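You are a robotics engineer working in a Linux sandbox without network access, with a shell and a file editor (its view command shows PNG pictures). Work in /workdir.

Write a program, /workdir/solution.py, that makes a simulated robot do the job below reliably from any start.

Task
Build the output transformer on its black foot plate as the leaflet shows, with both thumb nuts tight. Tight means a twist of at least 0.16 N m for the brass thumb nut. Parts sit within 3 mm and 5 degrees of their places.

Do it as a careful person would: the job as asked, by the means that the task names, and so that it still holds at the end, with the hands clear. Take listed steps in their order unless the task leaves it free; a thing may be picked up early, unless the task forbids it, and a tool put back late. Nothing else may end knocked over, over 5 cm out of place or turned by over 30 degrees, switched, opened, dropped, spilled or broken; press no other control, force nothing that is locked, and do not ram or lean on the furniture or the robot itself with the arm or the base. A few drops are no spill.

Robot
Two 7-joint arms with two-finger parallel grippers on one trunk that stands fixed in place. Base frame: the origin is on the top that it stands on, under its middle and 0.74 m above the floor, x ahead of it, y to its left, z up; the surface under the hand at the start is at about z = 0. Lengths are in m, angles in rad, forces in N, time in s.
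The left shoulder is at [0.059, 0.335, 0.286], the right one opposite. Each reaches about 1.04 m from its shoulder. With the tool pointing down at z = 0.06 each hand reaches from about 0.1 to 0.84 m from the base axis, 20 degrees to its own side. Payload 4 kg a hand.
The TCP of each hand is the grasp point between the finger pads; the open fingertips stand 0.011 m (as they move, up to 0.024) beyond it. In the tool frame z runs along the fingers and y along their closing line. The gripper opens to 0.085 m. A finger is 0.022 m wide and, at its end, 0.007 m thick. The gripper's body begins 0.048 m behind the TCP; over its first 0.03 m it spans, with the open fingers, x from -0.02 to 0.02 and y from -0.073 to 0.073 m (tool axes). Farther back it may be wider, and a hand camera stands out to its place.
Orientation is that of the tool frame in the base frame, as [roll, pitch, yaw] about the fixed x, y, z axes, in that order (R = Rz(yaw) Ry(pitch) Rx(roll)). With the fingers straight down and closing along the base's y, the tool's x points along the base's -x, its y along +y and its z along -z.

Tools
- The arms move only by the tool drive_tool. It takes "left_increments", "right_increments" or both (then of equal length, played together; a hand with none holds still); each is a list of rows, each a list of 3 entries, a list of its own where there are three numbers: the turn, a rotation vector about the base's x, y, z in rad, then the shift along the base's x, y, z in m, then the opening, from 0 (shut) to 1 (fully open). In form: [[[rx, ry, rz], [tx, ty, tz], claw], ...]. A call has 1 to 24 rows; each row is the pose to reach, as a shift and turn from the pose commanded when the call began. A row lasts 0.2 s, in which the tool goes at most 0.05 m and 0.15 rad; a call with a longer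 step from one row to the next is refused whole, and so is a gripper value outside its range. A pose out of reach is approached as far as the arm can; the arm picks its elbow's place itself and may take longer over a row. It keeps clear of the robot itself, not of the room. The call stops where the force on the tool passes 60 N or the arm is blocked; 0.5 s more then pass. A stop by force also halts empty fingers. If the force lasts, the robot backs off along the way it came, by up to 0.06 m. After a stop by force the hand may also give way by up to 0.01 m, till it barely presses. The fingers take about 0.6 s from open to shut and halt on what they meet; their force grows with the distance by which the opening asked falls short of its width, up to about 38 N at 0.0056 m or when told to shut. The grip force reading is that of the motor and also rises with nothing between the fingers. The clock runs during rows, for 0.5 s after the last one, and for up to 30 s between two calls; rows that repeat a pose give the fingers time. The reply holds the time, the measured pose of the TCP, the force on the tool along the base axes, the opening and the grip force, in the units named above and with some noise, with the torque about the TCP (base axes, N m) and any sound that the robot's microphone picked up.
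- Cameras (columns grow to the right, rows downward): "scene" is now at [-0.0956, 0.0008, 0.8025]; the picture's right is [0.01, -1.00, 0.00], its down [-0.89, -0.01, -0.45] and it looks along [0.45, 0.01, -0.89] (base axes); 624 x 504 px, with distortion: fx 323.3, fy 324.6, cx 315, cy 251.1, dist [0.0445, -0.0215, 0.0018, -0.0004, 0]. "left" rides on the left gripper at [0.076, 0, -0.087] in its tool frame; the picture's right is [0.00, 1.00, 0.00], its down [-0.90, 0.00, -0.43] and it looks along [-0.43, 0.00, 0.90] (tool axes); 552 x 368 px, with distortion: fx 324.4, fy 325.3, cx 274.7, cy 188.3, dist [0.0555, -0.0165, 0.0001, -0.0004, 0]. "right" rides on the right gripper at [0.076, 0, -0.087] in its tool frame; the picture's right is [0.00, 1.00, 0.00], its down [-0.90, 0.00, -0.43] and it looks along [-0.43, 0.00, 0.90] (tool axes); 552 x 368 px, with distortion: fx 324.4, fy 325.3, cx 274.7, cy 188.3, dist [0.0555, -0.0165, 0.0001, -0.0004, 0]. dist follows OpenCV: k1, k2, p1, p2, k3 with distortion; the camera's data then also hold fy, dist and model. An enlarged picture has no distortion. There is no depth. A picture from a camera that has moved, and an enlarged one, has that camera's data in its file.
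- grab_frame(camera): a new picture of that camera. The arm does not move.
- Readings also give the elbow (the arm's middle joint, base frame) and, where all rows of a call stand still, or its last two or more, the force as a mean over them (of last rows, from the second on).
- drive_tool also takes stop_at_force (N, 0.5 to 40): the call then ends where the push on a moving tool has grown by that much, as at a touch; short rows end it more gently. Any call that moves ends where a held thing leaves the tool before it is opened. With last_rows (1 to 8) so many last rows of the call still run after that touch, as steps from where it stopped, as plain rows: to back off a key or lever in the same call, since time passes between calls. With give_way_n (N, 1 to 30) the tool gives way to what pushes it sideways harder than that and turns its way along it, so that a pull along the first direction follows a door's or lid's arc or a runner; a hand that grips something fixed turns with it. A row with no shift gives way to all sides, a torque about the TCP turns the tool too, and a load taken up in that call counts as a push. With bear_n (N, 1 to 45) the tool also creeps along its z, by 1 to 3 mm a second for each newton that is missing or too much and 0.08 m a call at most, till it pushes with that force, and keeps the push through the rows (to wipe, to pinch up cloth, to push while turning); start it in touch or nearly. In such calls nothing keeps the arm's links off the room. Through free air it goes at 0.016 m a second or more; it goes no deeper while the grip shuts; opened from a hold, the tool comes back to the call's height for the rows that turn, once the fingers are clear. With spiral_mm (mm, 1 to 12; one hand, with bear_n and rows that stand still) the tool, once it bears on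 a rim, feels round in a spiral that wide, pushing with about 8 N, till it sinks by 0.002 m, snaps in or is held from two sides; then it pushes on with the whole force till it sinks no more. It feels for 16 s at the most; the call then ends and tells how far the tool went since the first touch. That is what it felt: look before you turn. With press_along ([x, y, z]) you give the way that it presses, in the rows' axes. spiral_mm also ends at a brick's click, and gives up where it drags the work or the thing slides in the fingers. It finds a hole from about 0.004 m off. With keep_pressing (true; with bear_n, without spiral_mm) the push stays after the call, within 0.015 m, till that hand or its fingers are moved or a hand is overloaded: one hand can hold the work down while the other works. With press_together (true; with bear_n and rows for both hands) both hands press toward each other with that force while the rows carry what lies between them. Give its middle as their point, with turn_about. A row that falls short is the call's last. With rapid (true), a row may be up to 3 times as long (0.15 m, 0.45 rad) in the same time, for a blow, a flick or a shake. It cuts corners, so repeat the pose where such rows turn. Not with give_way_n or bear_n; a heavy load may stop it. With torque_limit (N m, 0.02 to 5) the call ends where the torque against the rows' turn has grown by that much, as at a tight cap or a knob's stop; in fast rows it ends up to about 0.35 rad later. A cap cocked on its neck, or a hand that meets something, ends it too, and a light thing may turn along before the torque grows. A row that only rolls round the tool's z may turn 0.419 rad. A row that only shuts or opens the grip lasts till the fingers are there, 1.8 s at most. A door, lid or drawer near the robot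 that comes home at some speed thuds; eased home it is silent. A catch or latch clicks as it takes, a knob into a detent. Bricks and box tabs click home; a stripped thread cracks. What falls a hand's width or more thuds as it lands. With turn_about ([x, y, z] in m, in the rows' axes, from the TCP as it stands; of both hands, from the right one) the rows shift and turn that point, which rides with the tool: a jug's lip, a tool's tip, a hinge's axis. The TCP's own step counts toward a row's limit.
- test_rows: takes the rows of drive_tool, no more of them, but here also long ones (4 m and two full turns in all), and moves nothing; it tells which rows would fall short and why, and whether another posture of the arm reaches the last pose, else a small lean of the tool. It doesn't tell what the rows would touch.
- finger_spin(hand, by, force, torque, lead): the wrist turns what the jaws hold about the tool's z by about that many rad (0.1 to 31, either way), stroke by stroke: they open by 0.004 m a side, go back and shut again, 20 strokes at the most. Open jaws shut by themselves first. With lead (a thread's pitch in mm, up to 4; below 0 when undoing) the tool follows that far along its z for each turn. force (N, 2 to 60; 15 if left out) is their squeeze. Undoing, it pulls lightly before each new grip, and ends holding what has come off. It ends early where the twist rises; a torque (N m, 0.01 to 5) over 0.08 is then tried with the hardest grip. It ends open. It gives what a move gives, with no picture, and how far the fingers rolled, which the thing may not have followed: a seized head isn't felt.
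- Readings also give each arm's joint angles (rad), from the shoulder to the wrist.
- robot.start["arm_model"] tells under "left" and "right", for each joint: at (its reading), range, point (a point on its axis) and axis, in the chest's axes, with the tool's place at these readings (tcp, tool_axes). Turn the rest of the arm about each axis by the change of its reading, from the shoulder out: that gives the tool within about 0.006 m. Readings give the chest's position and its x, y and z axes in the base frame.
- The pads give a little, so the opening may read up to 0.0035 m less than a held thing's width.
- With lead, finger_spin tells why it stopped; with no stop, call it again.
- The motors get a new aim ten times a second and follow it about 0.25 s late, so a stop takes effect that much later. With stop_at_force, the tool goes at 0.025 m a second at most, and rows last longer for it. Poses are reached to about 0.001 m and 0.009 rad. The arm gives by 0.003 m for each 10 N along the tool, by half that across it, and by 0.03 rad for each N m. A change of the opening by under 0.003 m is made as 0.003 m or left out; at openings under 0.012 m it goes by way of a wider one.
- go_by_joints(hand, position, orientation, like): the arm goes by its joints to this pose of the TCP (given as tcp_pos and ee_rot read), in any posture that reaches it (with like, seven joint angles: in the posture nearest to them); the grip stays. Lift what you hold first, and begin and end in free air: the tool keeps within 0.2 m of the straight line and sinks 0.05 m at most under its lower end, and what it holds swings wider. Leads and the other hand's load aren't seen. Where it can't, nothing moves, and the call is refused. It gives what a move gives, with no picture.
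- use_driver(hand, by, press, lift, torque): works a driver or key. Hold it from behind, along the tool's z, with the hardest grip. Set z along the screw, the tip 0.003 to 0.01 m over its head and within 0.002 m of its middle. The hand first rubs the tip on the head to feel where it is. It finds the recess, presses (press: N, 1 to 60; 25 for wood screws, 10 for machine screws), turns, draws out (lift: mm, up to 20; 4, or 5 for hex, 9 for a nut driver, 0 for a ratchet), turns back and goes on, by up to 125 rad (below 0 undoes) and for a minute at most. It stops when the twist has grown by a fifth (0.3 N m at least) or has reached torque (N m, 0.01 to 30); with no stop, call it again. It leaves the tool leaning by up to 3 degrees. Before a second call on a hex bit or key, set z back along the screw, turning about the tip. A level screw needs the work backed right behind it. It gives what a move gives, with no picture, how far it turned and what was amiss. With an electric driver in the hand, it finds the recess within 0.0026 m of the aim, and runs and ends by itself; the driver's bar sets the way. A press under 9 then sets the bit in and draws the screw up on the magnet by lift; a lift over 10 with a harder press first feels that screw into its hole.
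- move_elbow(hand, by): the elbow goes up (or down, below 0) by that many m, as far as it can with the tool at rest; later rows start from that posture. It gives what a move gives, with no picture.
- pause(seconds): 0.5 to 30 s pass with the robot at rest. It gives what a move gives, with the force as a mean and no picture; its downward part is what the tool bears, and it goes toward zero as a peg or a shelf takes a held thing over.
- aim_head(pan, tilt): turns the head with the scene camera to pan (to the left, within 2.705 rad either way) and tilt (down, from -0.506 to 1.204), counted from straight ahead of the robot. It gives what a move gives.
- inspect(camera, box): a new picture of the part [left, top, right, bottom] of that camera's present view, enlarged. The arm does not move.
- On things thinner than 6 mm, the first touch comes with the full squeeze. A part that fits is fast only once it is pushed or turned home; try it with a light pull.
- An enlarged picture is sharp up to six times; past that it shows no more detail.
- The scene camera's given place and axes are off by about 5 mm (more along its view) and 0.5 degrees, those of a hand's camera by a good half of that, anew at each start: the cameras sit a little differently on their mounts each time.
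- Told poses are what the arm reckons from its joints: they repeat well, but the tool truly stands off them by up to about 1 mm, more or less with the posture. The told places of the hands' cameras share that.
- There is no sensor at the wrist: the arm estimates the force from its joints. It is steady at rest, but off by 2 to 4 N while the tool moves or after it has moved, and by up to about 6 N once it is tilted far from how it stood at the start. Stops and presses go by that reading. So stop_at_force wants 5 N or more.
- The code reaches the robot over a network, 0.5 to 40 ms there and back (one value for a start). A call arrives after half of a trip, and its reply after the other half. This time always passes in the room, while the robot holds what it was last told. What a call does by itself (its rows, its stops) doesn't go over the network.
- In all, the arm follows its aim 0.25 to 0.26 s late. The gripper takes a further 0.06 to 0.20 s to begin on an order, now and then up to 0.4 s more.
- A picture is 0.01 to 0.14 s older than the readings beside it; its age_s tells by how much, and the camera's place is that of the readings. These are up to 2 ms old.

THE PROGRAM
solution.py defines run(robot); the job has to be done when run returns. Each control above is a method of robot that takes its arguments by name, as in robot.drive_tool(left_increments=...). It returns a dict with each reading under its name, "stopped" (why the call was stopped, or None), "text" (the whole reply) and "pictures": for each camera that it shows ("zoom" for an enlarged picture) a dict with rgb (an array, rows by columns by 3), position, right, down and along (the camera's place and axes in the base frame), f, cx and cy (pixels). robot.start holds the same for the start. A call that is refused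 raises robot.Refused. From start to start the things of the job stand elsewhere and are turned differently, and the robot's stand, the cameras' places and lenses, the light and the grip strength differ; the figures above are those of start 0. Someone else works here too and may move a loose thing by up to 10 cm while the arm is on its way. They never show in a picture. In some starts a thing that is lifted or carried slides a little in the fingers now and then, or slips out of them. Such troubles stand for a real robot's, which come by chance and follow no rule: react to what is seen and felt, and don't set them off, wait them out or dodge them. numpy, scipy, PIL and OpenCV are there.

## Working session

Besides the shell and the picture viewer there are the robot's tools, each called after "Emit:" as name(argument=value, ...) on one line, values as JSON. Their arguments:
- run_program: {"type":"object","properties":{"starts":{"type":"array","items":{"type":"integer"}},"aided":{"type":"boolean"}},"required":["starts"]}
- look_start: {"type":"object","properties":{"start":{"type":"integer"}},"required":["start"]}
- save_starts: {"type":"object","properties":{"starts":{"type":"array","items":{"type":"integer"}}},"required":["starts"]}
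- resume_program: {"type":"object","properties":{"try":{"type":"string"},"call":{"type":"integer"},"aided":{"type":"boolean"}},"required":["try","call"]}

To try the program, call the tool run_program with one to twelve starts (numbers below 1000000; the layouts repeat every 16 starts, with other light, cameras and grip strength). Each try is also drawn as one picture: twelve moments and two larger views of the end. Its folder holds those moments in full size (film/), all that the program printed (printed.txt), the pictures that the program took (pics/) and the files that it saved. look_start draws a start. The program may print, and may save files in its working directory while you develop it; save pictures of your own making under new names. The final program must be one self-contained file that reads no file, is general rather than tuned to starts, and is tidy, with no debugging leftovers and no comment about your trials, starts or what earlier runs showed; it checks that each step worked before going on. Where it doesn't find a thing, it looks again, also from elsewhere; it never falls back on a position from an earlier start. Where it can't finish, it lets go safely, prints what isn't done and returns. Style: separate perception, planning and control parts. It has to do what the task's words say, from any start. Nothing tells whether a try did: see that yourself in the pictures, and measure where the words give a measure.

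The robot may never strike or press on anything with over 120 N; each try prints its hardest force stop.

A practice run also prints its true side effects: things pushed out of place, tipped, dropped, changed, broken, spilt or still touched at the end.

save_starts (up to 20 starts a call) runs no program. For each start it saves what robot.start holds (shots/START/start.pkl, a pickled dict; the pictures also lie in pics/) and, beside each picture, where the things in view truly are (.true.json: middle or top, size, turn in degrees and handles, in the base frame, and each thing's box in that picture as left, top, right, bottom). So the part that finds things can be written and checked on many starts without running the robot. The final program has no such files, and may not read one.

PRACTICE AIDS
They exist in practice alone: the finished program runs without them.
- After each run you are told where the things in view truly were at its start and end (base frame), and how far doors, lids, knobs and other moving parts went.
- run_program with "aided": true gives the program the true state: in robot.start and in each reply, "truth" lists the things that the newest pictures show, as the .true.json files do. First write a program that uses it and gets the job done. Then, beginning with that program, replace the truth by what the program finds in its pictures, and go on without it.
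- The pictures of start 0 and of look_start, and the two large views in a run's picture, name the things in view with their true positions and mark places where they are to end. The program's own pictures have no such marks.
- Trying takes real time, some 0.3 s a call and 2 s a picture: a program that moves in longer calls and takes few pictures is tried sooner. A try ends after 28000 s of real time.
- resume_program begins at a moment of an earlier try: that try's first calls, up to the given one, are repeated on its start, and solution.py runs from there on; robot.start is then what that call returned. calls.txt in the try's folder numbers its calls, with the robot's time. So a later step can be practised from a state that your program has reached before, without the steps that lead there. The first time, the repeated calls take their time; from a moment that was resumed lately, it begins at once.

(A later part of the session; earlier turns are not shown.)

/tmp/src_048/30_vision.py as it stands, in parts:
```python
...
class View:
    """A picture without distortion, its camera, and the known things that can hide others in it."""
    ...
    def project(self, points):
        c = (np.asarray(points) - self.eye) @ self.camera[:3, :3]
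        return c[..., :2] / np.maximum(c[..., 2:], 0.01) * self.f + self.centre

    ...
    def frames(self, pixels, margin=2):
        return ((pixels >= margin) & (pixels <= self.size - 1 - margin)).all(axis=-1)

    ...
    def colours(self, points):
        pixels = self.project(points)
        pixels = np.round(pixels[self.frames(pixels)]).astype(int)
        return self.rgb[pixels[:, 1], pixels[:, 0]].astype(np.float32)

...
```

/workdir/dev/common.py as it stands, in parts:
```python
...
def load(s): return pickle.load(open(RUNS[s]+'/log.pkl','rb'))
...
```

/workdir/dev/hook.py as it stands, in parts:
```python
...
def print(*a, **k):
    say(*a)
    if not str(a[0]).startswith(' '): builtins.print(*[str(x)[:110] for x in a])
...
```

View /tmp/a.png

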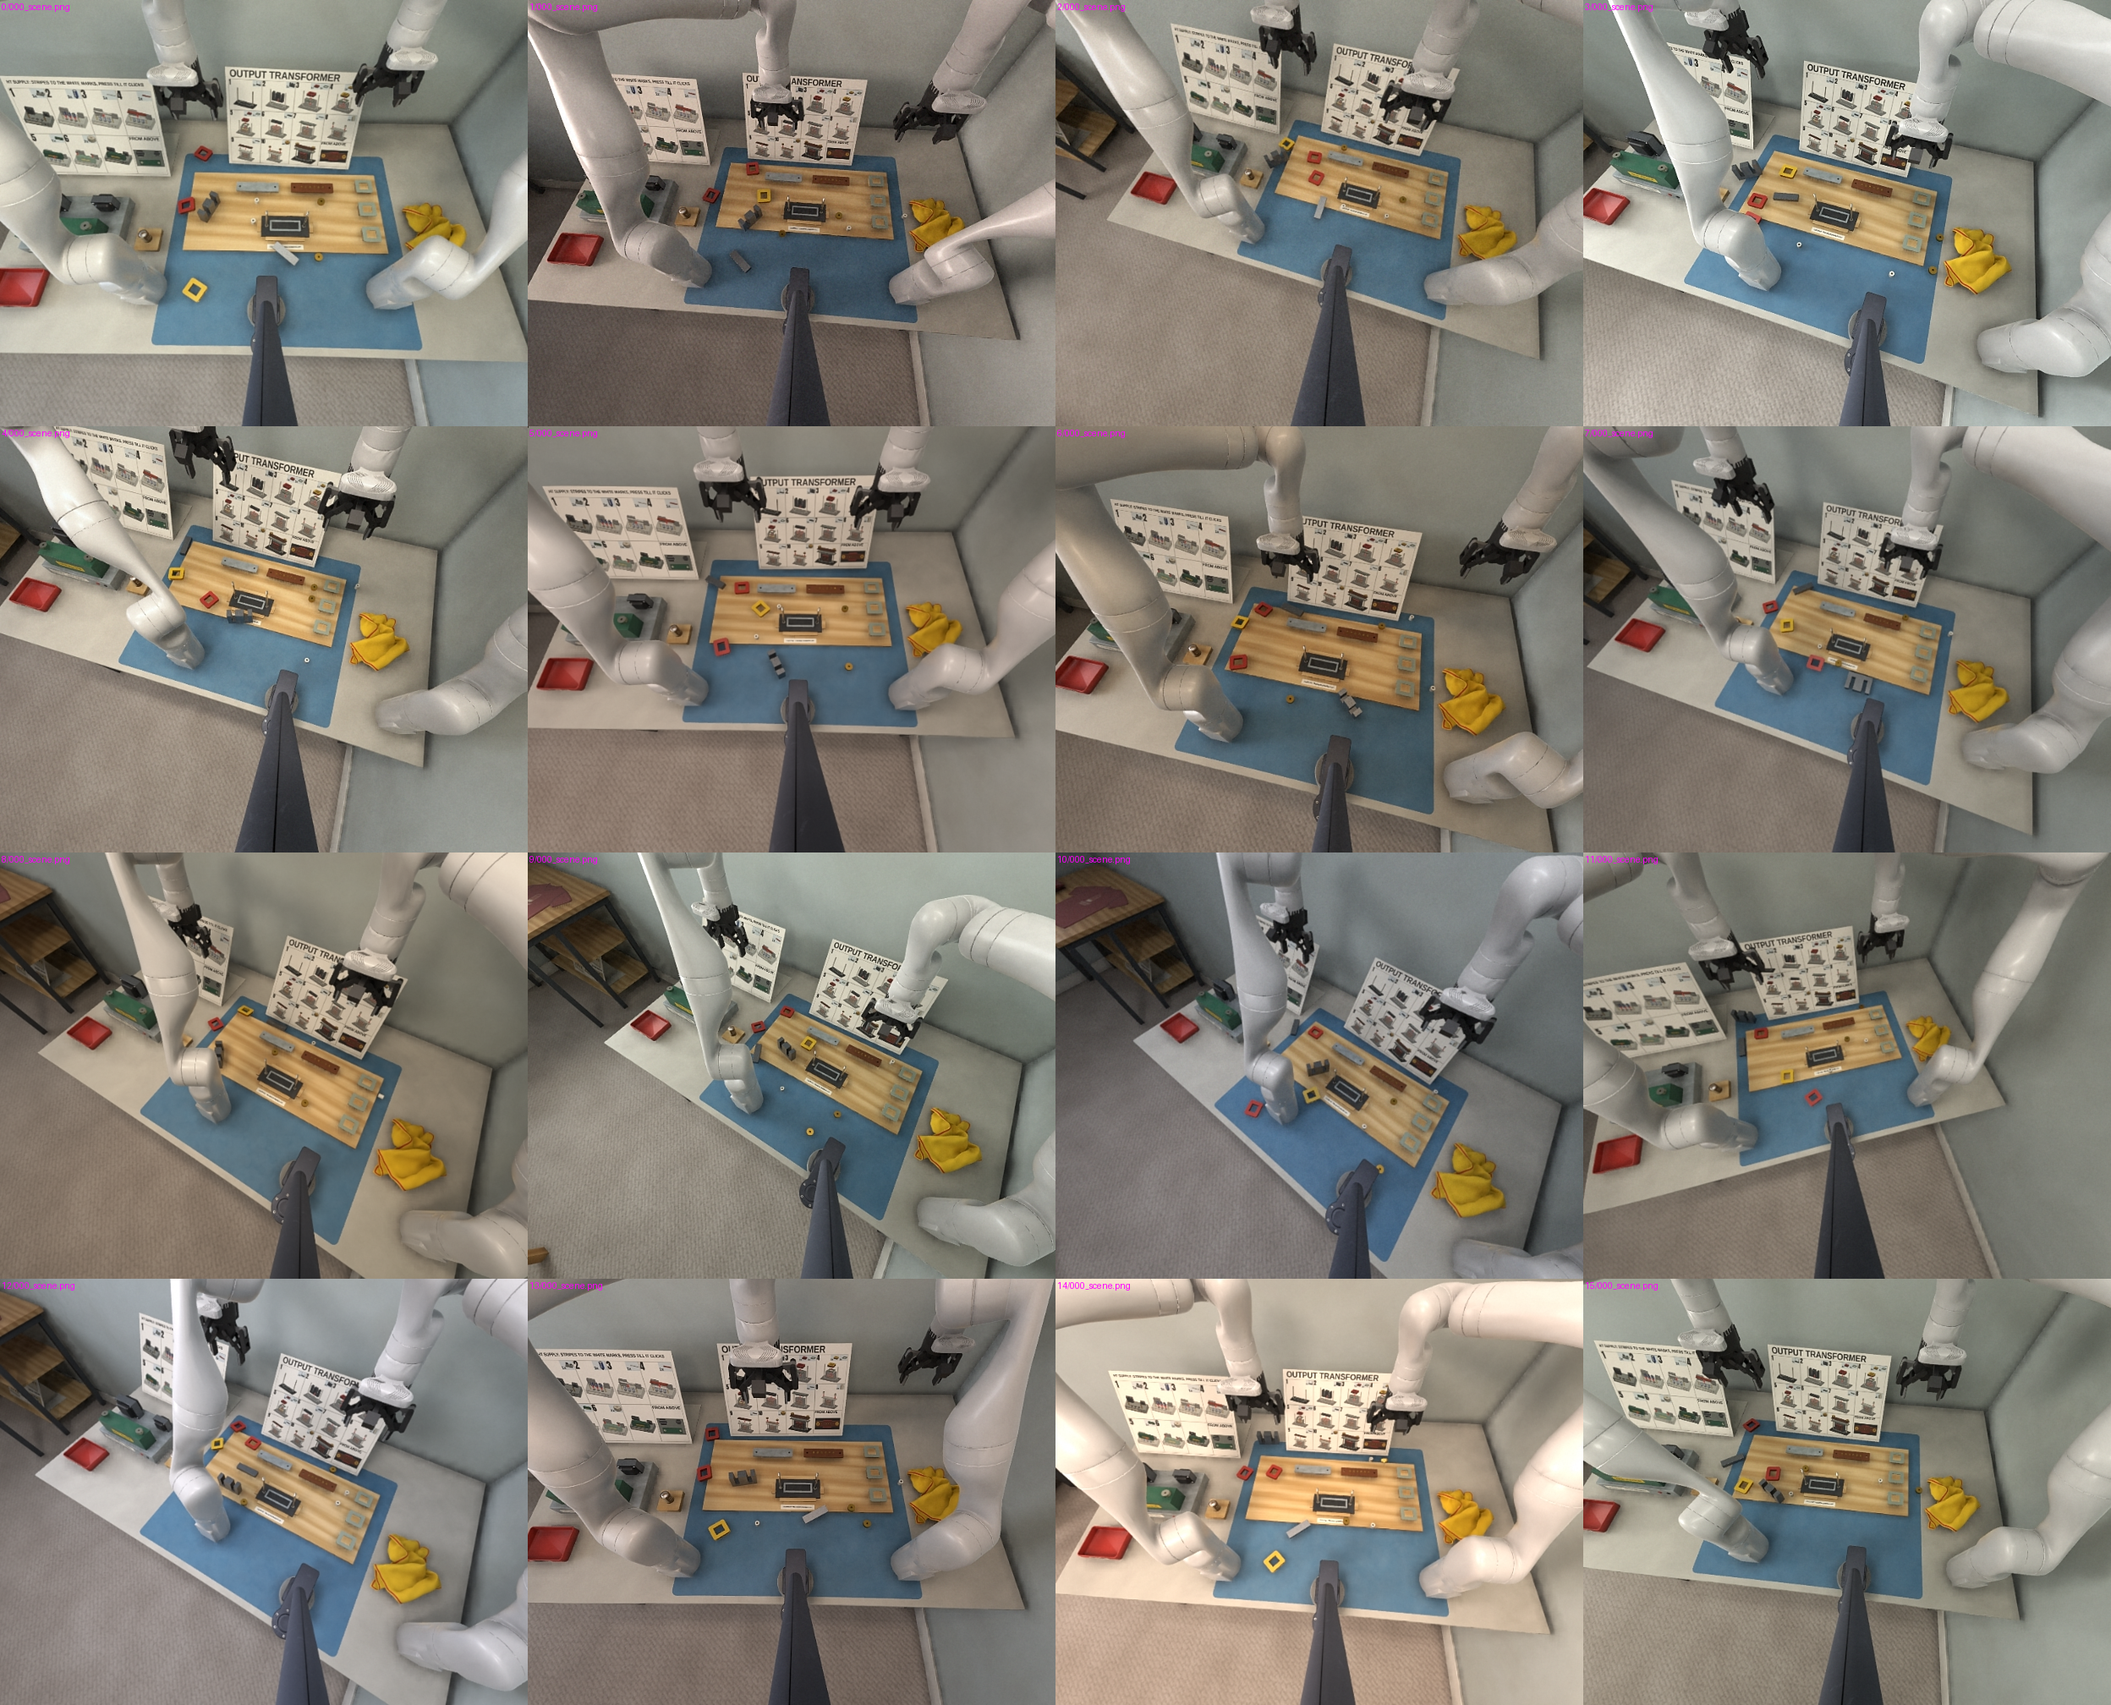

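```bash
cd /workdir && cat > /tmp/t2.py <<'E'
exec(open('/workdir/dev/rp.py').read())
for s in range(16):
    st=pickle.load(open(f'/workdir/shots/{s}/start.pkl','rb'))
    v=View(st['pictures']['scene'])
    d=json.load(open(f'/workdir/shots/{s}/pics/000_scene.true.json'))
    L=d if isinstance(d,list) else d['things']
    wy=[t for t in L if 'washer' in t['name']]
    def mid(t): return np.array(t.get('middle') or t.get('middle_m') or t.get('centre') or [x for k,x in t.items() if isinstance(x,list) and len(x)==3][0])
    term=[t for t in L if 'terminal' in t['name']]
    if not term: continue
    c=mid(term[0])+[-0.075,0.09,0]
    xs,ys=np.meshgrid(np.arange(0.36,0.65,0.004),np.arange(-0.35,0.3,0.004))
    P=np.c_[c[0]+ys.ravel(),c[1]-xs.ravel(),np.full(xs.size,0.012)]
    px=v.project(P); ok=v.frames(px,1)
    col=v.colours(P[ok]).astype(float)
    yel=(col[:,0]>1.9*col[:,2])&(col[:,0]>70)
    X,Y=xs.ravel()[ok][yel],ys.ravel()[ok][yel]
    print(s,yel.sum(),np.percentile(X,[0.3,99.7]).round(3),np.percentile(Y,[0.3,99.7]).round(3))
E
python /tmp/t2.py; cat src/37_survey.py | sed -n 28,135p; sed -n 175,290p src/55_pilot.py
```

```text
        view.camera = shift @ view.camera


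def find_leaflets(view, board):
    """The leaflets that lean behind the board and beside it."""
    fits = []
    for x in np.arange(-0.75, 0.2, 0.15):
        guesses = [board @ pose([x, 0.17, LEAFLET_FOOT], rot(EZ * a) @ rot(EX * LEAFLET_LEAN))
                   for a in np.arange(-0.3, 0.31, 0.03)]
        fits.append(locate(LEAFLET, guesses, [view], np.array([0.02, 0.02, 0.002, 0.01, 0.01, 0.05]), 0.09, 0.006, 2, 0.003))
    found = []
    for fit in sorted(filter(None, fits), key=lambda fit: -fit.quality):
        if fit.quality > 0.6 and all(norm(fit.T[:3, 3] - T[:3, 3]) > 0.35 for T in found):
            found.append(fit.T)
    return found


def find_foot(view, expected, reach):
    guesses = [nudged(expected, np.r_[EZ * z, EZ * a]) for z in (-0.006, 0, 0.006) for a in (-0.025, 0, 0.025)]
    fit = locate(FOOT, guesses, [view], BENCH, reach, keep=3, finest=0.5 * MM)
    return fit if fit is not None and fit.quality > 0.5 else None


class Patch:
    """A level rectangle of the bench, given by its frame and half its sides."""

    def __init__(self, T, half):
        self.T, self.half = T, np.array(half)
        self.middle = T[:3, 3]
        self.corners = apply(T, grid(SIDES, SIDES, [0]) * [*half, 0])

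    def split(self, columns, rows):
        half = self.half / [columns, rows]
        middles = (2 * grid(range(columns), range(rows)) + 1) * half - self.half
        return [Patch(self.T @ pose([x, y, 0]), half) for x, y in middles]

    def distance(self, point):
        """How far beyond its nearest side a point lies; negative within."""
        return float((np.abs(apply(inverse(self.T), point)[:2]) - self.half).max())


def leads(kind, sights, world, thoroughness):
    """Poses at which a part may lie, each with the view that suggests it: on its stand, then the likeliest first."""
    cell, found = np.clip(kind.shape.reach / 16, 1.2 * MM, 2.5 * MM), []
    stands = [world.board.T @ T for owner, _, T in STANDS if owner is kind]
    for view, windows in sights:
        for window in windows:
            ground = np.mean([world.ground(corner) for corner in window.corners])
            guesses = [lying(kind, R, window.middle, ground) for R in attitudes(kind, thoroughness)]
            scored = search(view, kind.shape, guesses, window.half.max() + 0.008, cell, 3, kind.colour, 0.4 * kind.shape.reach)
            for T in (T for T in stands if window.distance(T[:3, 3]) <= 0):
                on_stand = search(view, kind.shape, [world.rest(kind, T[:3, :3], T[:3, 3])], 0.008, cell, 1, kind.colour)
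                scored += [(score + 1, P) for score, P in on_stand]
            found += [(score, T, view) for score, T in scored]
    for _, T, view in sorted(found, key=lambda lead: -lead[0]):
        height = world.rest(kind, T[:3, :3], T[:3, 3])[2, 3]
        yield pose(view.on_plane(view.project(T[:3, 3]), height), T[:3, :3]), view


def pick_out(sights, world, thoroughness, least, skipped):
    """Add missing parts of at least that merit to the world, from views given with the windows to search in them."""
    sights = [(view.without(world.blockers()), windows) for view, windows in sights]
    doubtful = []
    for kind in sorted(world.missing(), key=lambda kind: kind.colour is GREY):
        tried = [part for part in skipped if part.kind is kind]
        for T, view in leads(kind, sights, world, thoroughness if kind.turned else min(thoroughness, 1)):
            if not world.missing()[kind] or len(tried) > len(skipped) + (16, 10, 4)[thoroughness]:
                break
            if taken(Part(kind, T), tried + world.loose, 0.5):
                continue
            tried.append(Part(kind, T))
            fit = follow(kind, T, [view], world, 0.012, thoroughness)
            if fit is not None and fit.merit > least:
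                part = Part(kind, fit.T, fit.merit < CERTAIN)
                letdowns = sum(taken(part, [decoy], 0.5) for decoy in world.decoys if decoy.kind is kind)
                doubtful.append((fit.merit - 0.2 * taken(part, world.furniture, 0.5) - 0.1 * letdowns, part))
                if doubtful[-1][0] > CERTAIN and not taken(part, world.built + world.loose):
                    world.loose.append(part)
    for worth, part in sorted(doubtful, key=lambda item: -item[0]):
        if worth > least and world.missing()[part.kind] and not taken(part, world.built + world.loose + world.bases):
            world.loose.append(part)


def find_on_stack(kind, views, world):
    """A part that lies on what is built, or leans against it; None if the views don't agree on one."""
    cell, fits = np.clip(kind.shape.reach / 16, 1.2 * MM, 2.5 * MM), []
    for view, height in itertools.product(views, np.arange(0.025, 0.13, 0.025)):
        guesses = [pose(apply(world.foot.T, EZ * height), R) for R in attitudes(kind, 2)]
        for _, T in search(view, kind.shape, guesses, 0.1, cell, 6, kind.colour, 0.3 * kind.shape.reach):
            alone = refine(kind.shape, T, [view], spread(0.01, 0.015, 0.2, 0.2), 2.5 * cell)
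            if merit(kind, alone, view) > POSSIBLE and not taken(Part(kind, alone.T), world.built + world.loose, 0.4):
                fits.append(refine(kind.shape, alone.T, views, LOOSE, 3 * MM))
    for fit in fits:
        fit.merit = np.median([merit(kind, fit, view) for view in views])
    free = [fit for fit in fits if fit.merit > LIKELY and not taken(Part(kind, fit.T), world.built + world.loose)]
    return max(free, key=lambda fit: fit.merit, default=None)


def taken(part, others, share=0.15):
    """Whether a part would have to lie inside one of the others by that share of its bulk, or in its very place."""
    return any((other.shape.distance(apply(inverse(other.T) @ part.T, part.shape.inside)) < 0).mean() > share
               or (other.shape is part.shape and norm(part.T[:3, 3] - other.T[:3, 3]) < max(part.kind.size[2] / 2, 4 * MM))
               for other in others)


def forget_moved(views, world):
    """Drop those loose parts from the world that the views ought to show and don't, and follow those that were nudged."""
    for part in list(world.loose):
        arm = self.pilot.go_to_see(tile.middle, 0.38)
        return [(self.pilot.look(arm, quarter.corners, 0.05), quarter.split(2, 2)) for quarter in tile.split(2, 2)] if arm else []

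    def sight(self, arm, part, earlier, may_be_hidden=False):
        """Look at a loose part and correct its pose; returns the views that agree on where it is now, if any."""
        view = self.pilot.look(arm, apply(part.T, part.shape.corners), 0.012 if earlier else 0.02, part)
        if may_be_hidden and share_shown(part.shape, part.T, view) < 0.4:
            return [*earlier, view]
        fit = follow(part.kind, part.T, [view], self.world)
        if earlier and (fit is None or fit.merit < LIKELY):
            # A sheen can wash its colour out; its edges alone then show that it is still there.
            if refine(part.shape, part.T, [view], KNOWN, 1.5 * MM).quality > SURE * part.kind.clarity:
                part.T = refine(part.shape, part.T, [view, *earlier], KNOWN, 1.5 * MM).T
                return [view, *earlier]
        if fit is None or (fit.merit < LIKELY and not (earlier and norm(fit.T[:3, 3] - part.T[:3, 3]) < 4 * MM)):
            return []
        both = follow(part.kind, fit.T, [view, *earlier], self.world, 0.004, 0) if earlier else None
        if both is not None and both.quality > fit.quality - 0.15:
            part.T = both.T
            return [view, *earlier]
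        part.T = fit.T
        return [view]

    def pin_down(self, part):
        """Measure a loose part's pose from two sides; if it isn't there, it is forgotten. Returns whether it is."""
        arm, views, part.doubtful = self.pilot.go_to_see(part.T[:3, 3], 0.24), [], False
        if arm is None:
            return True
        for tool in [self.pilot.planner.aside(arm, arm.tool, 2.5 * k) for k in range(5)]:
            self.pilot.approach(arm, tool)
            views = self.sight(arm, part, views) or views
            if len(views) > 1:
                return True
        self.forget(part)
        return False

    def forget(self, part):
        self.world.loose.remove(part)
        self.world.lost_at.append(part.T[:3, 3])
        self.world.decoys.append(part)

    def pick(self, sights, stages, skipped):
        """Pick parts out of views in stages of thoroughness, and take a close look at the doubtful ones."""
        for thoroughness, least in stages:
            pick_out(sights, self.world, thoroughness, least, skipped)
            for part in [part for part in self.world.loose if part.doubtful]:
                self.pin_down(part)

    def search_stack(self):
        """Look from several sides for missing parts that lie on what is built, or lean against it."""
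        world, bulk = self.world, apply(self.world.foot.T, grid(SIDES, SIDES, (0, 1)) * [0.11, 0.08, 0.13])
        arm, views = self.pilot.go_to_see(bulk.mean(axis=0), 0.3), []
        if arm is None:
            return
        first = self.pilot.planner.random.uniform(0, math.pi)
        for tool in [self.pilot.planner.aside(arm, arm.tool, first + 2.1 * k, 0.08) for k in range(3)]:
            self.pilot.approach(arm, tool)
            views.append(self.pilot.look(arm, bulk, 0.0))
        for kind in world.missing():
            fit = find_on_stack(kind, views, world)
            if fit is not None:
                world.loose.append(Part(kind, fit.T))

    def search(self, wanted, likeliest):
        """Search ever more widely and thoroughly, from some likeliest points outward, for as long as wanted() holds."""
        world = self.world
        tiles, stack = Patch(world.board.T @ pose([0, -0.075, 0]), (0.45, 0.345)).split(3, 3), Patch(world.foot.T, (0.1, 0.1))
        sights = self.from_head(tiles)
        forget_moved([view for view, _ in sights], world)
        self.pick(sights, QUICK_SEARCH, world.decoys)
        for patch in sorted([stack, *tiles], key=lambda patch: min(patch.distance(point) for point in likeliest)):
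            if wanted() and patch is stack:
                self.search_stack()
            elif wanted():
                close = self.from_hand(patch)
                self.pick(close, QUICK_SEARCH, [])
                sights += close
        if wanted():
            self.pick(sights, LAST_SEARCH, world.decoys)
        if wanted():
            world.decoys.clear()
        world.lost_at.clear()

    def find_all(self):
        """Look for every part; what the head doesn't see is likeliest to lie behind an arm."""
        self.search(self.world.missing, [base.T[:3, 3] * [3, 1.4, 0] for base in self.world.bases])

    def find(self, kind, point):
        """The loose part of a kind that lies nearest to a point. Whatever has gone missing is looked for first."""
        def parts():
            return [part for part in self.world.loose if part.kind is kind]

        if self.world.lost_at:
            self.search(self.world.missing, self.world.lost_at)
        elif not parts():
            self.search(lambda: not parts(), [point])
        if not parts():
            raise Setback(f"no {kind.name} is seen")
        return min(parts(), key=lambda part: len(part.failed_grips) + norm(part.T[:3, 3] - point))Traceback (most recent call last):
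  File "/tmp/t2.py", line 17, in <module>
    X,Y=xs.ravel()[ok][yel],ys.ravel()[ok][yel]
        ~~~~~~~~~~~~~~^^^^^
IndexError: boolean index did not match indexed array along axis 0; size of axis is 11877 but size of corresponding boolean axis is 11872
```

```bash
cd /workdir && sed -n 175,420p src/60_builder.py; sed -n 312,335p runs/048_start67/log.txt | cut -c1-200
```

```text
        self.let_go(arm)
        part.T = placing.T


# ======================================================================================
# Control: building the transformer
# ======================================================================================

ROUNDS = 24       # the most for one step
HOVER = 2.5 * MM  # over the guide's top, where the aim is checked for the last time
STAGE = 2.5 * MM  # the way down between two checks of the aim

PIN_UNDER_NUT = 8 * MM  # from the tops of the terminal pins to that of a seated nut
NUT_PLAY = 0.6 * MM  # left under each nut until both are down; one nut alone would tip the clamp
FIRST_TURNS = 3
STROKE = 2.7  # rad in one go; longer turns bring the wrist to its limit, and then the elbow swings far out
RUNNING_SQUEEZE, HARDEST_SQUEEZE = 20, 60
RUNNING_TORQUE = 0.25
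TIGHT_TORQUE = 0.45  # N m as the arm estimates it, which may be up to 0.2 more than the true twist
LEAST_SLIP = 0.28    # N m: where the fingers slip on a nut at less, that proves nothing
LOST_LEAD = 0.8 * MM  # a nut that sinks this much less than the fingers' turns would make it has withstood them


class Fastening:
    """A thumb nut on its stud, and the hand that turns it. Its gap over the seat is felt with the shut fingers."""

    def __init__(self, pilot, arm, step, seat):
        self.pilot, self.arm, self.step, self.nut = pilot, arm, step, arm.load
        self.foot = pilot.world.foot
        self.seat_on_foot = inverse(self.foot.T) @ seat
        self.rotation = swing(arm.tool[:3, 2], -EZ) @ arm.tool[:3, :3]
        self.seated_top, self.gap, self.tight = None, None, False

    @property
    def seat(self):
        return self.foot.T @ self.seat_on_foot

    def over(self, point, height, opening):
        """The tool's pose with the fingertips at that height over a point."""
        return pose([*point[:2], height + fingertip(opening)], self.rotation)

    def touch_down(self, point, start, lowest):
        """The height at which the shut fingers meet something over a point."""
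        arm, above = self.arm, self.over(point, start, 0)
        self.pilot.approach(arm, above)
        if arm.claw:
            arm.set_jaws(0)
        arm.glide(self.over(point, lowest, 0), 0.006, stop_at_force=TOUCH)
        height = arm.tool[2, 3] - fingertip(0)
        arm.move(shifted(arm.tool, EZ * 0.008), 0.05)
        return height

    def measure(self):
        """Feel how far the nut stands over its seat; the pins of the terminal board give the measure."""
        top = self.seat[2, 3] + NUT.shape.high[2]
        felt = self.touch_down(self.seat[:3, 3], top + 0.006 + (0.008 if self.gap is None else self.gap), top - 0.004)
        if self.seated_top is None:
            pin = apply(self.foot.T, EX * math.copysign(PINS_X[1] * MM, self.step.seat[0, 3]))
            self.seated_top = self.touch_down(pin, felt + 0.008, top - PIN_UNDER_NUT - 0.005) + PIN_UNDER_NUT
        self.gap = felt - self.seated_top
        self.nut.T = shifted(self.seat, EZ * self.gap)

    def spin(self, turns, squeeze, torque):
        """Turn the nut that is between the fingers; returns why that stopped early, if it did, and the turns made."""
        arm, strokes, rolled = self.arm, math.ceil(2 * math.pi * turns / STROKE), 0.0
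        arm.load, arm.claw = None, (NUT.size[1] + 2 * RELEASE) / FULL_OPENING
        for stroke in range(strokes):
            if stroke:
                arm.move(pose(arm.tool[:3, 3], self.rotation))
            reply = self.pilot.link.call("finger_spin", hand=arm.side, by=2 * math.pi * turns / strokes, force=squeeze,
                                         torque=torque, lead=PITCH / MM)
            rolled += reply["fingers rolled"]
            if reply["stopped"]:
                break
        self.follow_drift()
        arm.move(shifted(arm.tool, EZ * 0.018), 0.05)
        self.measure()
        return reply["stopped"] or "", rolled / (2 * math.pi)

    def follow_drift(self):
        """The fingers centre on the nut, so they show whether the work has slid on the bench."""
        drift = (self.arm.tool - self.seat)[:3, 3] * [1, 1, 0]
        if norm(drift) > 2.5 * MM:
            for thing in self.pilot.world.built:
                thing.T = shifted(thing.T, drift)

    def turn(self, turns, squeeze, torque):
        """Put the fingers round the nut and turn it."""
        arm, width = self.arm, NUT.size[1]
        tool = self.over(self.seat[:3, 3], self.seated_top + self.gap - NUT.shape.high[2] - SPIN_DEPTHS[0], width)
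        self.pilot.approach(arm, shifted(tool, EZ * 0.014))
        arm.set_jaws(width + 2 * RELEASE)
        if arm.glide(tool, 0.02, stop_at_force=TOUCH + 2):
            raise Setback("the fingers met something over the thumb nut")
        return self.spin(turns, squeeze, torque)

    def tighten(self):
        """Turn the nut till it withstands the torque or the hardest grip; returns how far it still sank."""
        before = self.gap
        stopped, turns = self.turn(2, HARDEST_SQUEEZE, TIGHT_TORQUE)
        slip = re.search(r"about ([\d.]+) N m", stopped)
        self.tight = ("torque asked" in stopped or (slip is not None and float(slip[1]) > LEAST_SLIP)
                      or turns * PITCH - (before - self.gap) > LOST_LEAD)
        return before - self.gap


class Builder:
    """Goes through the steps of the leaflet, going on from what is seen and felt after each setback."""

    def __init__(self, pilot, scout):
        self.pilot, self.scout, self.planner, self.world = pilot, scout, pilot.planner, pilot.world
        self.handler = Handler(pilot, scout)
        self.done, self.fastenings = set(), []
        self.tries, self.finished = 0, False

    def holder(self):
        return next((arm for arm in self.pilot.arms if arm.load), None)

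    def build(self):
        rounds = collections.Counter()
        while not self.finished:
            step = next((step for step in STEPS if step not in self.done), None)
            rounds[step] += 1
            if rounds[step] > ROUNDS:
                raise Setback("too many attempts have failed")
            try:
                self.advance(step) if step else self.fasten()
            except Setback as setback:
                print(f"Setback: {setback}")
                self.recover()

    def recover(self):
        """Draw the hands up, and give a part up as lost if it is no longer between the fingers."""
        for arm in self.pilot.arms:
            if arm.lost_load:
                arm.load = None
                self.world.lost_at.append(arm.tool[:3, 3])
            if not arm.parked:
                arm.glide(aloft(arm.tool, arm.opening, arm.load), 0.05)

    def advance(self, step):
        """Take a step's part, unless it is held already, and build it in or lay it down for a better grip."""
        arm = self.holder()
        reference, seat = self.reference(step)
        seat = reference.T @ seat
        if arm is None:
            part = self.scout.find(step.kind, seat[:3, 3])
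            if step.kind is not NUT and step.admits(seat, part.T):
                self.world.loose.remove(part)
                return self.count_as_built(step, part)
            self.tries = 0
            arm = self.handler.take(part, seat)
        if step.kind.marks and arm.load.T[2, 2] > 0:
            return self.handler.turn_over(arm)
        self.tries += 1
        if self.tries > 3 or not self.build_in(arm, step, feel=self.tries > 1):
            self.handler.lay_down(arm, seat)

    def count_as_built(self, step, part):
        part.margin = 0.0
        self.world.built.append(part)
        self.done.add(step)

    def reference(self, step):
        """The thing by which a step's part is aimed, and the part's seat relative to it."""
        if step.kind in (WASHER, RED_COIL, YELLOW_COIL):
            return self.world.built[1], inverse(STEPS[0].seat) @ step.seat
        return self.world.foot, step.seat

    def build_in(self, arm, step, feel):
        """Aim the held part at its place, put it there and check it; False if the grip doesn't allow that."""
        part = arm.load
        reference, seat = self.reference(step)
        joints = arm.chain.rolled(arm.joints, -STROKE / 2) if part.kind is NUT else arm.joints
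        placing = next(self.planner.placings(arm, joints, part, part.T, arm.load_width, [reference.T @ seat], part.kind.lean), None)
        if placing is None or not self.can_spin(part):
            return False
        seat = inverse(reference.T) @ placing.T
        high = aloft(placing.T @ inverse(part.T), arm.opening, part)
        views = self.pilot.look_from_both_sides(arm, high, step.landmarks, 0.012, reference)
        fit = find_known(reference.shape, reference.T, views)
        if fit.quality < 0.4:
            raise Setback(f"the place for the {part.kind.name} isn't seen")
        seat = fit.T @ seat
        self.aim(arm, shifted(seat, EZ * (step.travel + HOVER)))
        if not self.can_spin(part):
            return False
        if step.kind is NUT:
            self.start_nut(arm, step, seat)
        else:
            self.slide_home(arm, step, shifted(seat, EZ * (placing.drop or -1.0 * MM)), feel)
            self.handler.let_go(arm)
            self.check_seat(arm, step, part, seat)
        self.count_as_built(step, part)
        return True

    @staticmethod
    def can_spin(part):
        """A held nut has to lie on the tool's axis, about which it will be turned, and near the fingertips."""
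        return part.kind is not NUT or (abs(part.T[0, 3]) < 1.5 * MM and part.T[2, 2] < -math.cos(0.07)
                                        and fingertip(NUT.size[1]) - part.T[2, 3] < SPIN_DEPTHS[0] + 2.5 * MM)

    def aim(self, arm, entry):
        """Bring the held part to a pose in stages, measuring each time how it sits in the hand."""
        part, holds = arm.load, []
        self.handler.check_load(arm)
        arm.move(aloft(entry @ inverse(part.T), arm.opening, part))
        arm.move(shifted(entry, EZ * 3 * STAGE) @ inverse(part.T))
        for k, gain in ((2, 1.0), (1, 0.8), (0, 0.6)):
            self.handler.check_load(arm)
            holds = [T for T in holds if norm(difference(T, part.T)[:3]) < 0.7 * MM] + [part.T]
            part.T = nudged(part.T, np.mean([difference(T, part.T) for T in holds], axis=0))
            gain = gain if len(holds) > 1 else 1.0
            step_down = difference(shifted(entry, EZ * k * STAGE) @ inverse(part.T), arm.tool)
            if arm.drive([step_down * [gain, gain, 1, gain, gain, gain]]):
                raise Setback(f"the {part.kind.name} was stopped over its place")

    def slide_home(self, arm, step, home, feel):
        """Lower the aimed part, slowly on to its guide; feel round for the way in if asked to."""
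        part = arm.load
        home = home @ inverse(part.T)
        entered = shifted(home, EZ * max(0.0, arm.tool[2, 3] - home[2, 3] - HOVER - 0.006))
        arm.glide(entered, 0.008, stop_at_force=TOUCH)
        if feel and step.travel and arm.tool[2, 3] > entered[2, 3] + 2 * MM and not arm.lost_load:
            arm.drive([np.zeros(6)] * 2, bear_n=TOUCH, spiral_mm=2, press_along=[0, 0, -1])
            if norm(arm.tool[:2, 3] - home[:2, 3]) > 3 * MM:
                raise Setback(f"the {part.kind.name} has slid off its guide")
            home[:2, 3] = arm.tool[:2, 3]
        if home[2, 3] + 0.5 * MM < arm.tool[2, 3] < entered[2, 3] + 2 * MM:
            arm.glide(home, 0.02, stop_at_force=TOUCH + 5 * feel)
        if arm.lost_load or arm.tool[2, 3] > home[2, 3] + 3.6 * MM:
            raise Setback(f"the {part.kind.name} doesn't go home")

    def check_seat(self, arm, step, part, seat):
        """See that a part lies where it should; if it is seen elsewhere, it counts as loose again."""
        arm.set_jaws(FULL_OPENING)
        part.T = seat
        views = self.pilot.look_from_both_sides(arm, arm.tool, step.landmarks, 0.012, part)
        fit = find_known(part.shape, seat, views)
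        if merit(part.kind, fit, views[0]) < SURE or not step.travel:
            other = find_near_seat(part.kind, seat, views)
            fit = other if other is not None and other.quality > fit.quality + 0.08 else fit
        if fit.quality < 0.3:
            self.world.lost_at.append(seat[:3, 3])
            raise Setback(f"the {part.kind.name} isn't seen in its place")
        if not step.admits(seat, fit.T):
 638.4 STEP 8 clamp 500
 648.1    follow #185 q0.86 m1.01 at [354.31 197.56  20.92] moved [    1.       0.19     0.97 -3058.03  -256.43   580.63] 1.8s
 650.1    follow #186 q0.74 m0.87 at [353.21 197.75  20.42] moved [ -1.09   0.19  -0.51  -7.04 -15.37   3.22] 5.9s
 650.1    follow #187 q0.80 m0.94 at [353.71 197.76  20.37] moved [ 0.5   0.01 -0.04 -4.04 -0.13 -0.81] 0.8s
 650.1    plan clamp 1 None 3.7s
 650.1    plan clamp 16 None 11.4s
 650.1    plan clamp 16 None 8.6s
 650.1    plan clamp 1 None 6.8s
 650.1    plan clamp 16 None 13.9s
 650.1    plan clamp 16 None 12.9s
 650.1    plan clamp 1 ('right', 'cost 0.17', 'tilt 0', 'yaw -85', 'open 46', array([ 0.  ,  0.  , 16.77])) 1.0s
 688.9      [512] drive_tool r {'stop_at_force': 7} [354.  198.2  48. ] F [0.9, 0.1, -1.0] w 0.0 q3 0.01 stopped in row 9 (right hand): the force on the tool changed by as much as was asked; the comma
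 693.1      [513] drive_tool r {'bear_n': 10} [353.9  87.4  42.8] F [-0.4, 2.0, -0.1] w 0.0 q3 -0.01 stopped in row 19 (right hand): the force on the tool passed its limit at 60 N (the readings are fr
 703.8    follow #188 None
 706.6    follow #189 None
 709.5    follow #190 None
 712.5    follow #191 None
 715.4    follow #192 None
 715.4 !! SETBACK the clamp isn't where it was seen
 715.4 Setback: the clamp isn't where it was seen
 717.6 STEP 8 clamp 529
 722.2    refit_board 1 [ 6.1  -1.19 -1.43  0.32  7.08  7.93]
 722.2    refit_board 9 [-2.66 -1.39 -0.11 -2.56 -6.91 -1.71]
 722.2    forgot []
```

```bash
cd /workdir && sed -i 's/col=v.colours(P\[ok\]).astype(float)/q=np.round(px[ok]).astype(int); col=st["pictures"]["scene"]["rgb"][q[:,1],q[:,0]].astype(float)/' /tmp/t2.py && python /tmp/t2.py; sed -n 15,32p src/20_models.py; sed -n 420,500p src/60_builder.py; cat dev/res.py; grep -n "RESUME" dev/hook.py; sed -n 190,275p runs/048_start70/log.txt | cut -c1-170
```

```text
0 1149 [0.37 0.56] [-0.12  0.03]
1 1566 [0.37 0.56] [-0.18  0.03]
2 1805 [0.38 0.57] [-0.18  0.03]
3 1694 [0.37 0.55] [-0.17  0.03]
4 1714 [0.37 0.55] [-0.17  0.03]
5 1701 [0.38 0.58] [-0.17  0.04]
6 1775 [0.36 0.55] [-0.18  0.03]
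7 1738 [0.37 0.56] [-0.17  0.03]
8 1754 [0.38 0.56] [-0.17  0.03]
9 1779 [0.38 0.57] [-0.18  0.03]
10 1724 [0.38 0.56] [-0.19  0.02]
11 1610 [0.37 0.55] [-0.18  0.03]
12 1696 [0.39 0.57] [-0.18  0.02]
13 1643 [0.37 0.54] [-0.17  0.03]
14 1717 [0.37 0.56] [-0.18  0.03]
15 1686 [0.36 0.55] [-0.18  0.02]
FOOT = Shape(
    [Slab(150, 70, 9, 15)]
    + [Slab(94.8, 5, 15, 20, y=s * 14.9) for s in SIDES] + [Slab(5, 24.8, 15, 20, x=s * 44.9) for s in SIDES]
    + [Slab(126, 13, 9, 15, y=s * 41.5, outlined=False) for s in SIDES]
    + [Slab(13, 46, 9, 15, x=s * 81.5, outlined=False) for s in SIDES]
    + [cylinder(11, 15, 20, x=s * STUD_X, outlined=False) for s in SIDES]
    + [cylinder(5.85, 20, STUD_TOP - 2, x=s * STUD_X, rims=()) for s in SIDES]
    + [cylinder(3.9, STUD_TOP - 2, STUD_TOP, x=s * STUD_X, rims=(1,)) for s in SIDES], step=2.5)

# The kit board's frame lies on the table under its middle, x to the right and y away from the robot.
BOARD = Shape([Slab(620, 280, 0, BOARD_TOP)], step=8)
BOARD_BULK = Shape([Slab(619, 279, 0, BOARD_TOP - 1.5, outlined=False)], step=100)
FOOT_POCKET = pose([0, -60 * MM, 0])
BEYOND_MAT = Shape([Slab(76, 76, 0, 20, x=-415, y=-110), cylinder(36, 0, 66, x=-415, y=-110),
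                    Slab(600, 1200, 0, 135, x=-785), Slab(270, 1200, 0, 45, x=520)], step=20)
WALL = Shape([Slab(400, 3000, 0, 2000, x=860, outlined=False)], step=500)

# A leaflet leans on an easel; its frame is in the middle of its lower edge, y up along the sheet.
        if not step.admits(seat, fit.T):
            part.T = fit.T
            self.world.loose.append(part)
            raise Setback(f"the {part.kind.name} doesn't sit right")
        if step.kind is CORE:
            part.T = fit.T

    def start_nut(self, arm, step, seat):
        """Set the aimed nut on its stud and give it its first turns."""
        arm.glide(shifted(seat, EZ * 0.003) @ inverse(arm.load.T), 0.005, stop_at_force=5)
        if arm.lost_load:
            raise Setback("the thumb nut has slipped out")
        fastening = Fastening(self.pilot, arm, step, seat)
        fastening.spin(FIRST_TURNS, RUNNING_SQUEEZE, RUNNING_TORQUE)
        if fastening.gap < -2.5 * MM:
            raise Setback("the thumb nut hasn't stayed on its stud")
        self.fastenings.append(fastening)

    def check_nut(self, fastening):
        if fastening.gap < -2.5 * MM:
            self.fastenings.remove(fastening)
            self.world.built.remove(fastening.nut)
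            self.done.remove(fastening.step)
            raise Setback("a thumb nut has come off its stud")

    def fasten(self):
        """Run both nuts down, then tighten them by turns until neither gives any more."""
        for fastening in self.fastenings[::-1]:
            for _ in range(5):
                if fastening.gap < NUT_PLAY + 0.6 * MM:
                    break
                fastening.turn(min(FIRST_TURNS, (fastening.gap - NUT_PLAY) / PITCH), RUNNING_SQUEEZE, RUNNING_TORQUE)
                self.check_nut(fastening)
            else:
                raise Setback("a thumb nut doesn't run down")
        for fastening in itertools.islice(itertools.cycle(self.fastenings), 8):
            both_were_tight = all(each.tight for each in self.fastenings)
            if fastening.tighten() < PITCH / 2 and fastening.tight and both_were_tight:
                break
        else:
            raise Setback("the thumb nuts don't get tight")
        if any(abs(fastening.gap) > 2.5 * MM for fastening in self.fastenings):
            raise Setback("a thumb nut is tight but not down")
        self.finished = True

    def stand_down(self):
        """Put down whatever is still held and draw both arms back."""
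        self.recover()
        arm = self.holder()
        if arm is not None:
            self.handler.lay_down(arm, self.world.foot.T)
        self.pilot.park_both()

    def undone(self):
        names = [step.kind.name for step in STEPS if step not in self.done]
        return (f"not built in: {', '.join(names)}; " if names else "") + "the thumb nuts aren't known to be tight"


def run(robot):
    pilot = Pilot(robot)
    scout = Scout(pilot)
    builder = Builder(pilot, scout)
    try:
        pilot.unfold()
        scout.find_bench()
        scout.find_all()
        builder.build()
        print("The transformer is built and both thumb nuts are tight.")
    except Exception as trouble:
        print(f"Not finished ({trouble}): {builder.undone()}.")
    try:
        builder.stand_down()
    except Exception as trouble:
        print(f"The hands couldn't be drawn clear ({trouble}).")
RESUME=['/workdir/runs/042_start44/state_10_701.pkl','/workdir/runs/042_start54/state_7_404.pkl']
_load_state=load_state
def load_state(robot,path):
    b=_load_state(robot,path); eye=np.array([-0.09,0,0.8])
    for l in b.world.leaflets:
        if l.T[2,3]>0.011: l.T=pose(eye+(l.T[:3,3]-eye)*(0.8-0.0055)/(0.8-l.T[2,3]),l.T[:3,:3]); l.margin=WIDE_BERTH
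    return b
121:RESUME = None
124:        if RESUME and robot.start['t'] > 0:
126:            b = load_state(robot, min(RESUME, key=lambda p: abs(_U(open(p, 'rb')).load().pilot.link.readings['t'] - robot.start['t'])))
 411.9    plan core bar 1 ('left', 'cost 1.49', 'tilt 7', 'yaw 75', 'open 34', array([ 0.  ,  0.  , 23.62])) 1.3s
 417.1    follow #132 q0.83 m0.93 at [495.71 253.81  16.  ] moved [-0.45 -2.48  0.    1.15  0.01  3.42] 0.1s
 417.1    plan core bar 1 ('left', 'cost 1.23', 'tilt 8', 'yaw 75', 'open 34', array([ 0.  , -0.  , 22.12])) 0.7s
 419.2    follow #133 q0.84 m0.94 at [495.29 254.38  16.  ] moved [-0.42  0.56  0.    1.98  2.29 -0.11] 0.1s
 419.2    follow #134 q0.76 m0.84 at [495.58 254.13  16.  ] moved [ 0.29 -0.24  0.   -1.09 -3.18  1.27] 0.2s
 422.8      [343] drive_tool l {'stop_at_force': 9} [495.5 251.7  37.1] F [-1.1, -0.6, 0.4] w 0.0336 q3 0.02 
 426.4    find_in_hand #135 q0.92 at [-0.22  0.5  21.7 ] moved [ 0.03  0.5  -0.35  5.25  7.1  -0.62] 0.2s
 432.2 DROP core bar 0.2
 432.9 !! SETBACK 
 433.6 STEP 7 core bar 353
 436.0    refit_board 1 [ 6.45 -5.37 -1.   -2.69  7.94  6.31]
 436.0    refit_board 9 [-3.63 -0.22  0.56 -8.08 -8.86 -3.83]
 436.0    forgot [('clamp', [435.0, 186.0, 25.0])]
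 436.0    pick_out (0, 0.88) 9 14.1s [('clamp', [519.0, 185.0, 10.0], 167)] missing ['core bar']
 449.9    follow #136 q0.42 m0.50 at [517.38 184.26  21.22] moved [  -1.66   -0.75   10.93 -224.25  -66.43  -19.69] 4.7s
 453.0    follow #137 q0.88 m1.04 at [517.24 183.34  13.49] moved [  -1.81   -1.67    3.21  -46.34 -278.95  -55.21] 1.7s
 455.9    follow #138 q0.76 m0.90 at [516.85 183.3   12.91] moved [-0.39 -0.04 -0.58  7.89 -9.19 -0.73] 2.0s
 455.9    follow #139 q0.77 m0.90 at [517.06 183.32  13.3 ] moved [ 0.22  0.02  0.39 -6.61  0.83 -0.05] 0.3s
 455.9    pick_out (1, 0.82) 9 10.6s [] missing ['core bar']
 465.9    pick_out (0, 0.88) 4 3.0s [] missing ['core bar']
 465.9    pick_out (1, 0.82) 4 15.2s [] missing ['core bar']
 477.3    pick_out (0, 0.88) 4 5.4s [] missing ['core bar']
 477.3    pick_out (1, 0.82) 4 13.5s [] missing ['core bar']
 493.1    find_on_stack #140 None
 507.2    pick_out (0, 0.88) 4 5.8s [] missing ['core bar']
 507.2    pick_out (1, 0.82) 4 19.0s [] missing ['core bar']
 519.5    pick_out (0, 0.88) 4 3.3s [] missing ['core bar']
 519.5    pick_out (1, 0.82) 4 17.5s [] missing ['core bar']
 533.9    pick_out (0, 0.88) 4 6.8s [] missing ['core bar']
 533.9    pick_out (1, 0.82) 4 18.1s [] missing ['core bar']
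 544.7    pick_out (0, 0.88) 4 4.2s [] missing ['core bar']
 544.7    pick_out (1, 0.82) 4 16.5s [('core bar', [489.0, -170.0, 32.0], 8)] missing []
 556.7    follow #143 q0.63 m0.69 at [ 488.51 -171.04   16.  ] moved [  -0.51   -1.3   -15.76   58.25 -113.67   -5.6 ] 5.4s
 559.2    follow #144 q0.69 m0.68 at [ 489.37 -158.02   33.61] moved [   0.35   11.72    1.85 -113.79  -70.93   10.24] 4.3s
 561.7    follow #145 q0.71 m0.73 at [ 486.01 -170.17   29.51] moved [  -3.02   -0.43   -2.26   40.69 -286.39    1.97] 3.7s
 564.3    follow #146 q0.67 m0.73 at [ 492.99 -164.69   30.99] moved [  6.99   5.48   1.49 -11.84 126.7    4.79] 3.3s
 564.3    follow #147 None
 566.8    follow #148 q0.65 m0.62 at [ 484.57 -164.88   24.86] moved [-8.42 -0.2  -6.13 71.85 13.66  0.52] 4.6s
 566.8    refine #149 q0.14 at [ 492.36 -164.62   30.96] moved [-0.64  0.07 -0.03  0.03 -0.04 -6.19] 0.1s
 579.8    pick_out (0, 0.88) 4 8.1s [] missing ['core bar']
 579.8    pick_out (1, 0.82) 4 12.7s [] missing ['core bar']
 598.7    pick_out (0, 0.88) 4 4.2s [] missing ['core bar']
 598.7    pick_out (1, 0.82) 4 10.6s [] missing ['core bar']
 614.4    pick_out (0, 0.88) 4 4.2s [] missing ['core bar']
 614.4    pick_out (1, 0.82) 4 9.2s [] missing ['core bar']
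 614.4    pick_out (2, 0.72) 45 23.6s [('core bar', [239.0, 92.0, 41.0], 97)] missing []
 643.3    follow #150 q0.96 m0.73 at [231.    92.01  30.07] moved [  -8.04    0.48  -10.57   24.1  -214.65   -0.54] 2.7s
 645.6    follow #151 q0.96 m0.72 at [232.84  81.14  31.5 ] moved [  1.85 -10.88   1.44   0.17   2.93  -0.98] 3.1s
 645.6    follow #152 None
 648.4    follow #153 q0.97 m0.79 at [236.68  91.24  30.82] moved [  3.84  10.1   -0.68  20.96 134.16   2.75] 3.3s
 648.4    follow #154 None
 651.0    follow #155 None
 651.0    refine #156 q0.41 at [237.07  91.04  29.06] moved [ 0.39 -0.2  -1.76 -0.24 -3.12  7.17] 0.1s
 653.3    follow #157 q0.96 m0.76 at [236.41  84.36  30.44] moved [ -0.27  -6.88  -0.38 -38.65  42.75   1.97] 2.4s
 653.3    follow #158 None
 653.3 !! SETBACK no core bar is seen
 653.3 Setback: no core bar is seen
 655.2 STEP 7 core bar 469
 657.7    refit_board 1 [ 6.44 -5.29 -0.99 -2.58  7.95  6.46]
 657.7    refit_board 9 [-3.6  -0.3   0.52 -8.12 -8.99 -3.93]
 657.7    forgot []
 657.7    pick_out (0, 0.88) 9 5.2s [] missing ['core bar']
 657.7    pick_out (1, 0.82) 9 15.6s [] missing ['core bar']
 672.7    pick_out (0, 0.88) 4 3.9s [] missing ['core bar']
 672.7    pick_out (1, 0.82) 4 24.1s [] missing ['core bar']
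 690.5    find_on_stack #159 None
 706.7    pick_out (0, 0.88) 4 5.0s [] missing ['core bar']
 706.7    pick_out (1, 0.82) 4 13.6s [] missing ['core bar']
 719.9    pick_out (0, 0.88) 4 4.0s [] missing ['core bar']
 719.9    pick_out (1, 0.82) 4 6.1s [] missing ['core bar']
 735.1    pick_out (0, 0.88) 4 5.4s [] missing ['core bar']
 735.1    pick_out (1, 0.82) 4 10.8s [] missing ['core bar']
 750.1    pick_out (0, 0.88) 4 4.0s [] missing ['core bar']
 750.1    pick_out (1, 0.82) 4 14.3s [] missing ['core bar']
 761.9    pick_out (0, 0.88) 4 2.7s [] missing ['core bar']
 761.9    pick_out (1, 0.82) 4 12.1s [] missing ['core bar']
 775.9    pick_out (0, 0.88) 4 2.4s [] missing ['core bar']
 775.9    pick_out (1, 0.82) 4 10.6s [] missing ['core bar']
 786.6    pick_out (0, 0.88) 4 4.7s [] missing ['core bar']
 786.6    pick_out (1, 0.82) 4 10.8s [] missing ['core bar']
 803.6    pick_out (0, 0.88) 4 2.0s [] missing ['core bar']
 803.6    pick_out (1, 0.82) 4 5.7s [] missing ['core bar']
 803.6    pick_out (2, 0.72) 45 16.2s [] missing ['core bar']
 803.6 !! SETBACK no core bar is seen
 803.6 Setback: no core bar is seen
 824.5 STEP 7 core bar 549
```

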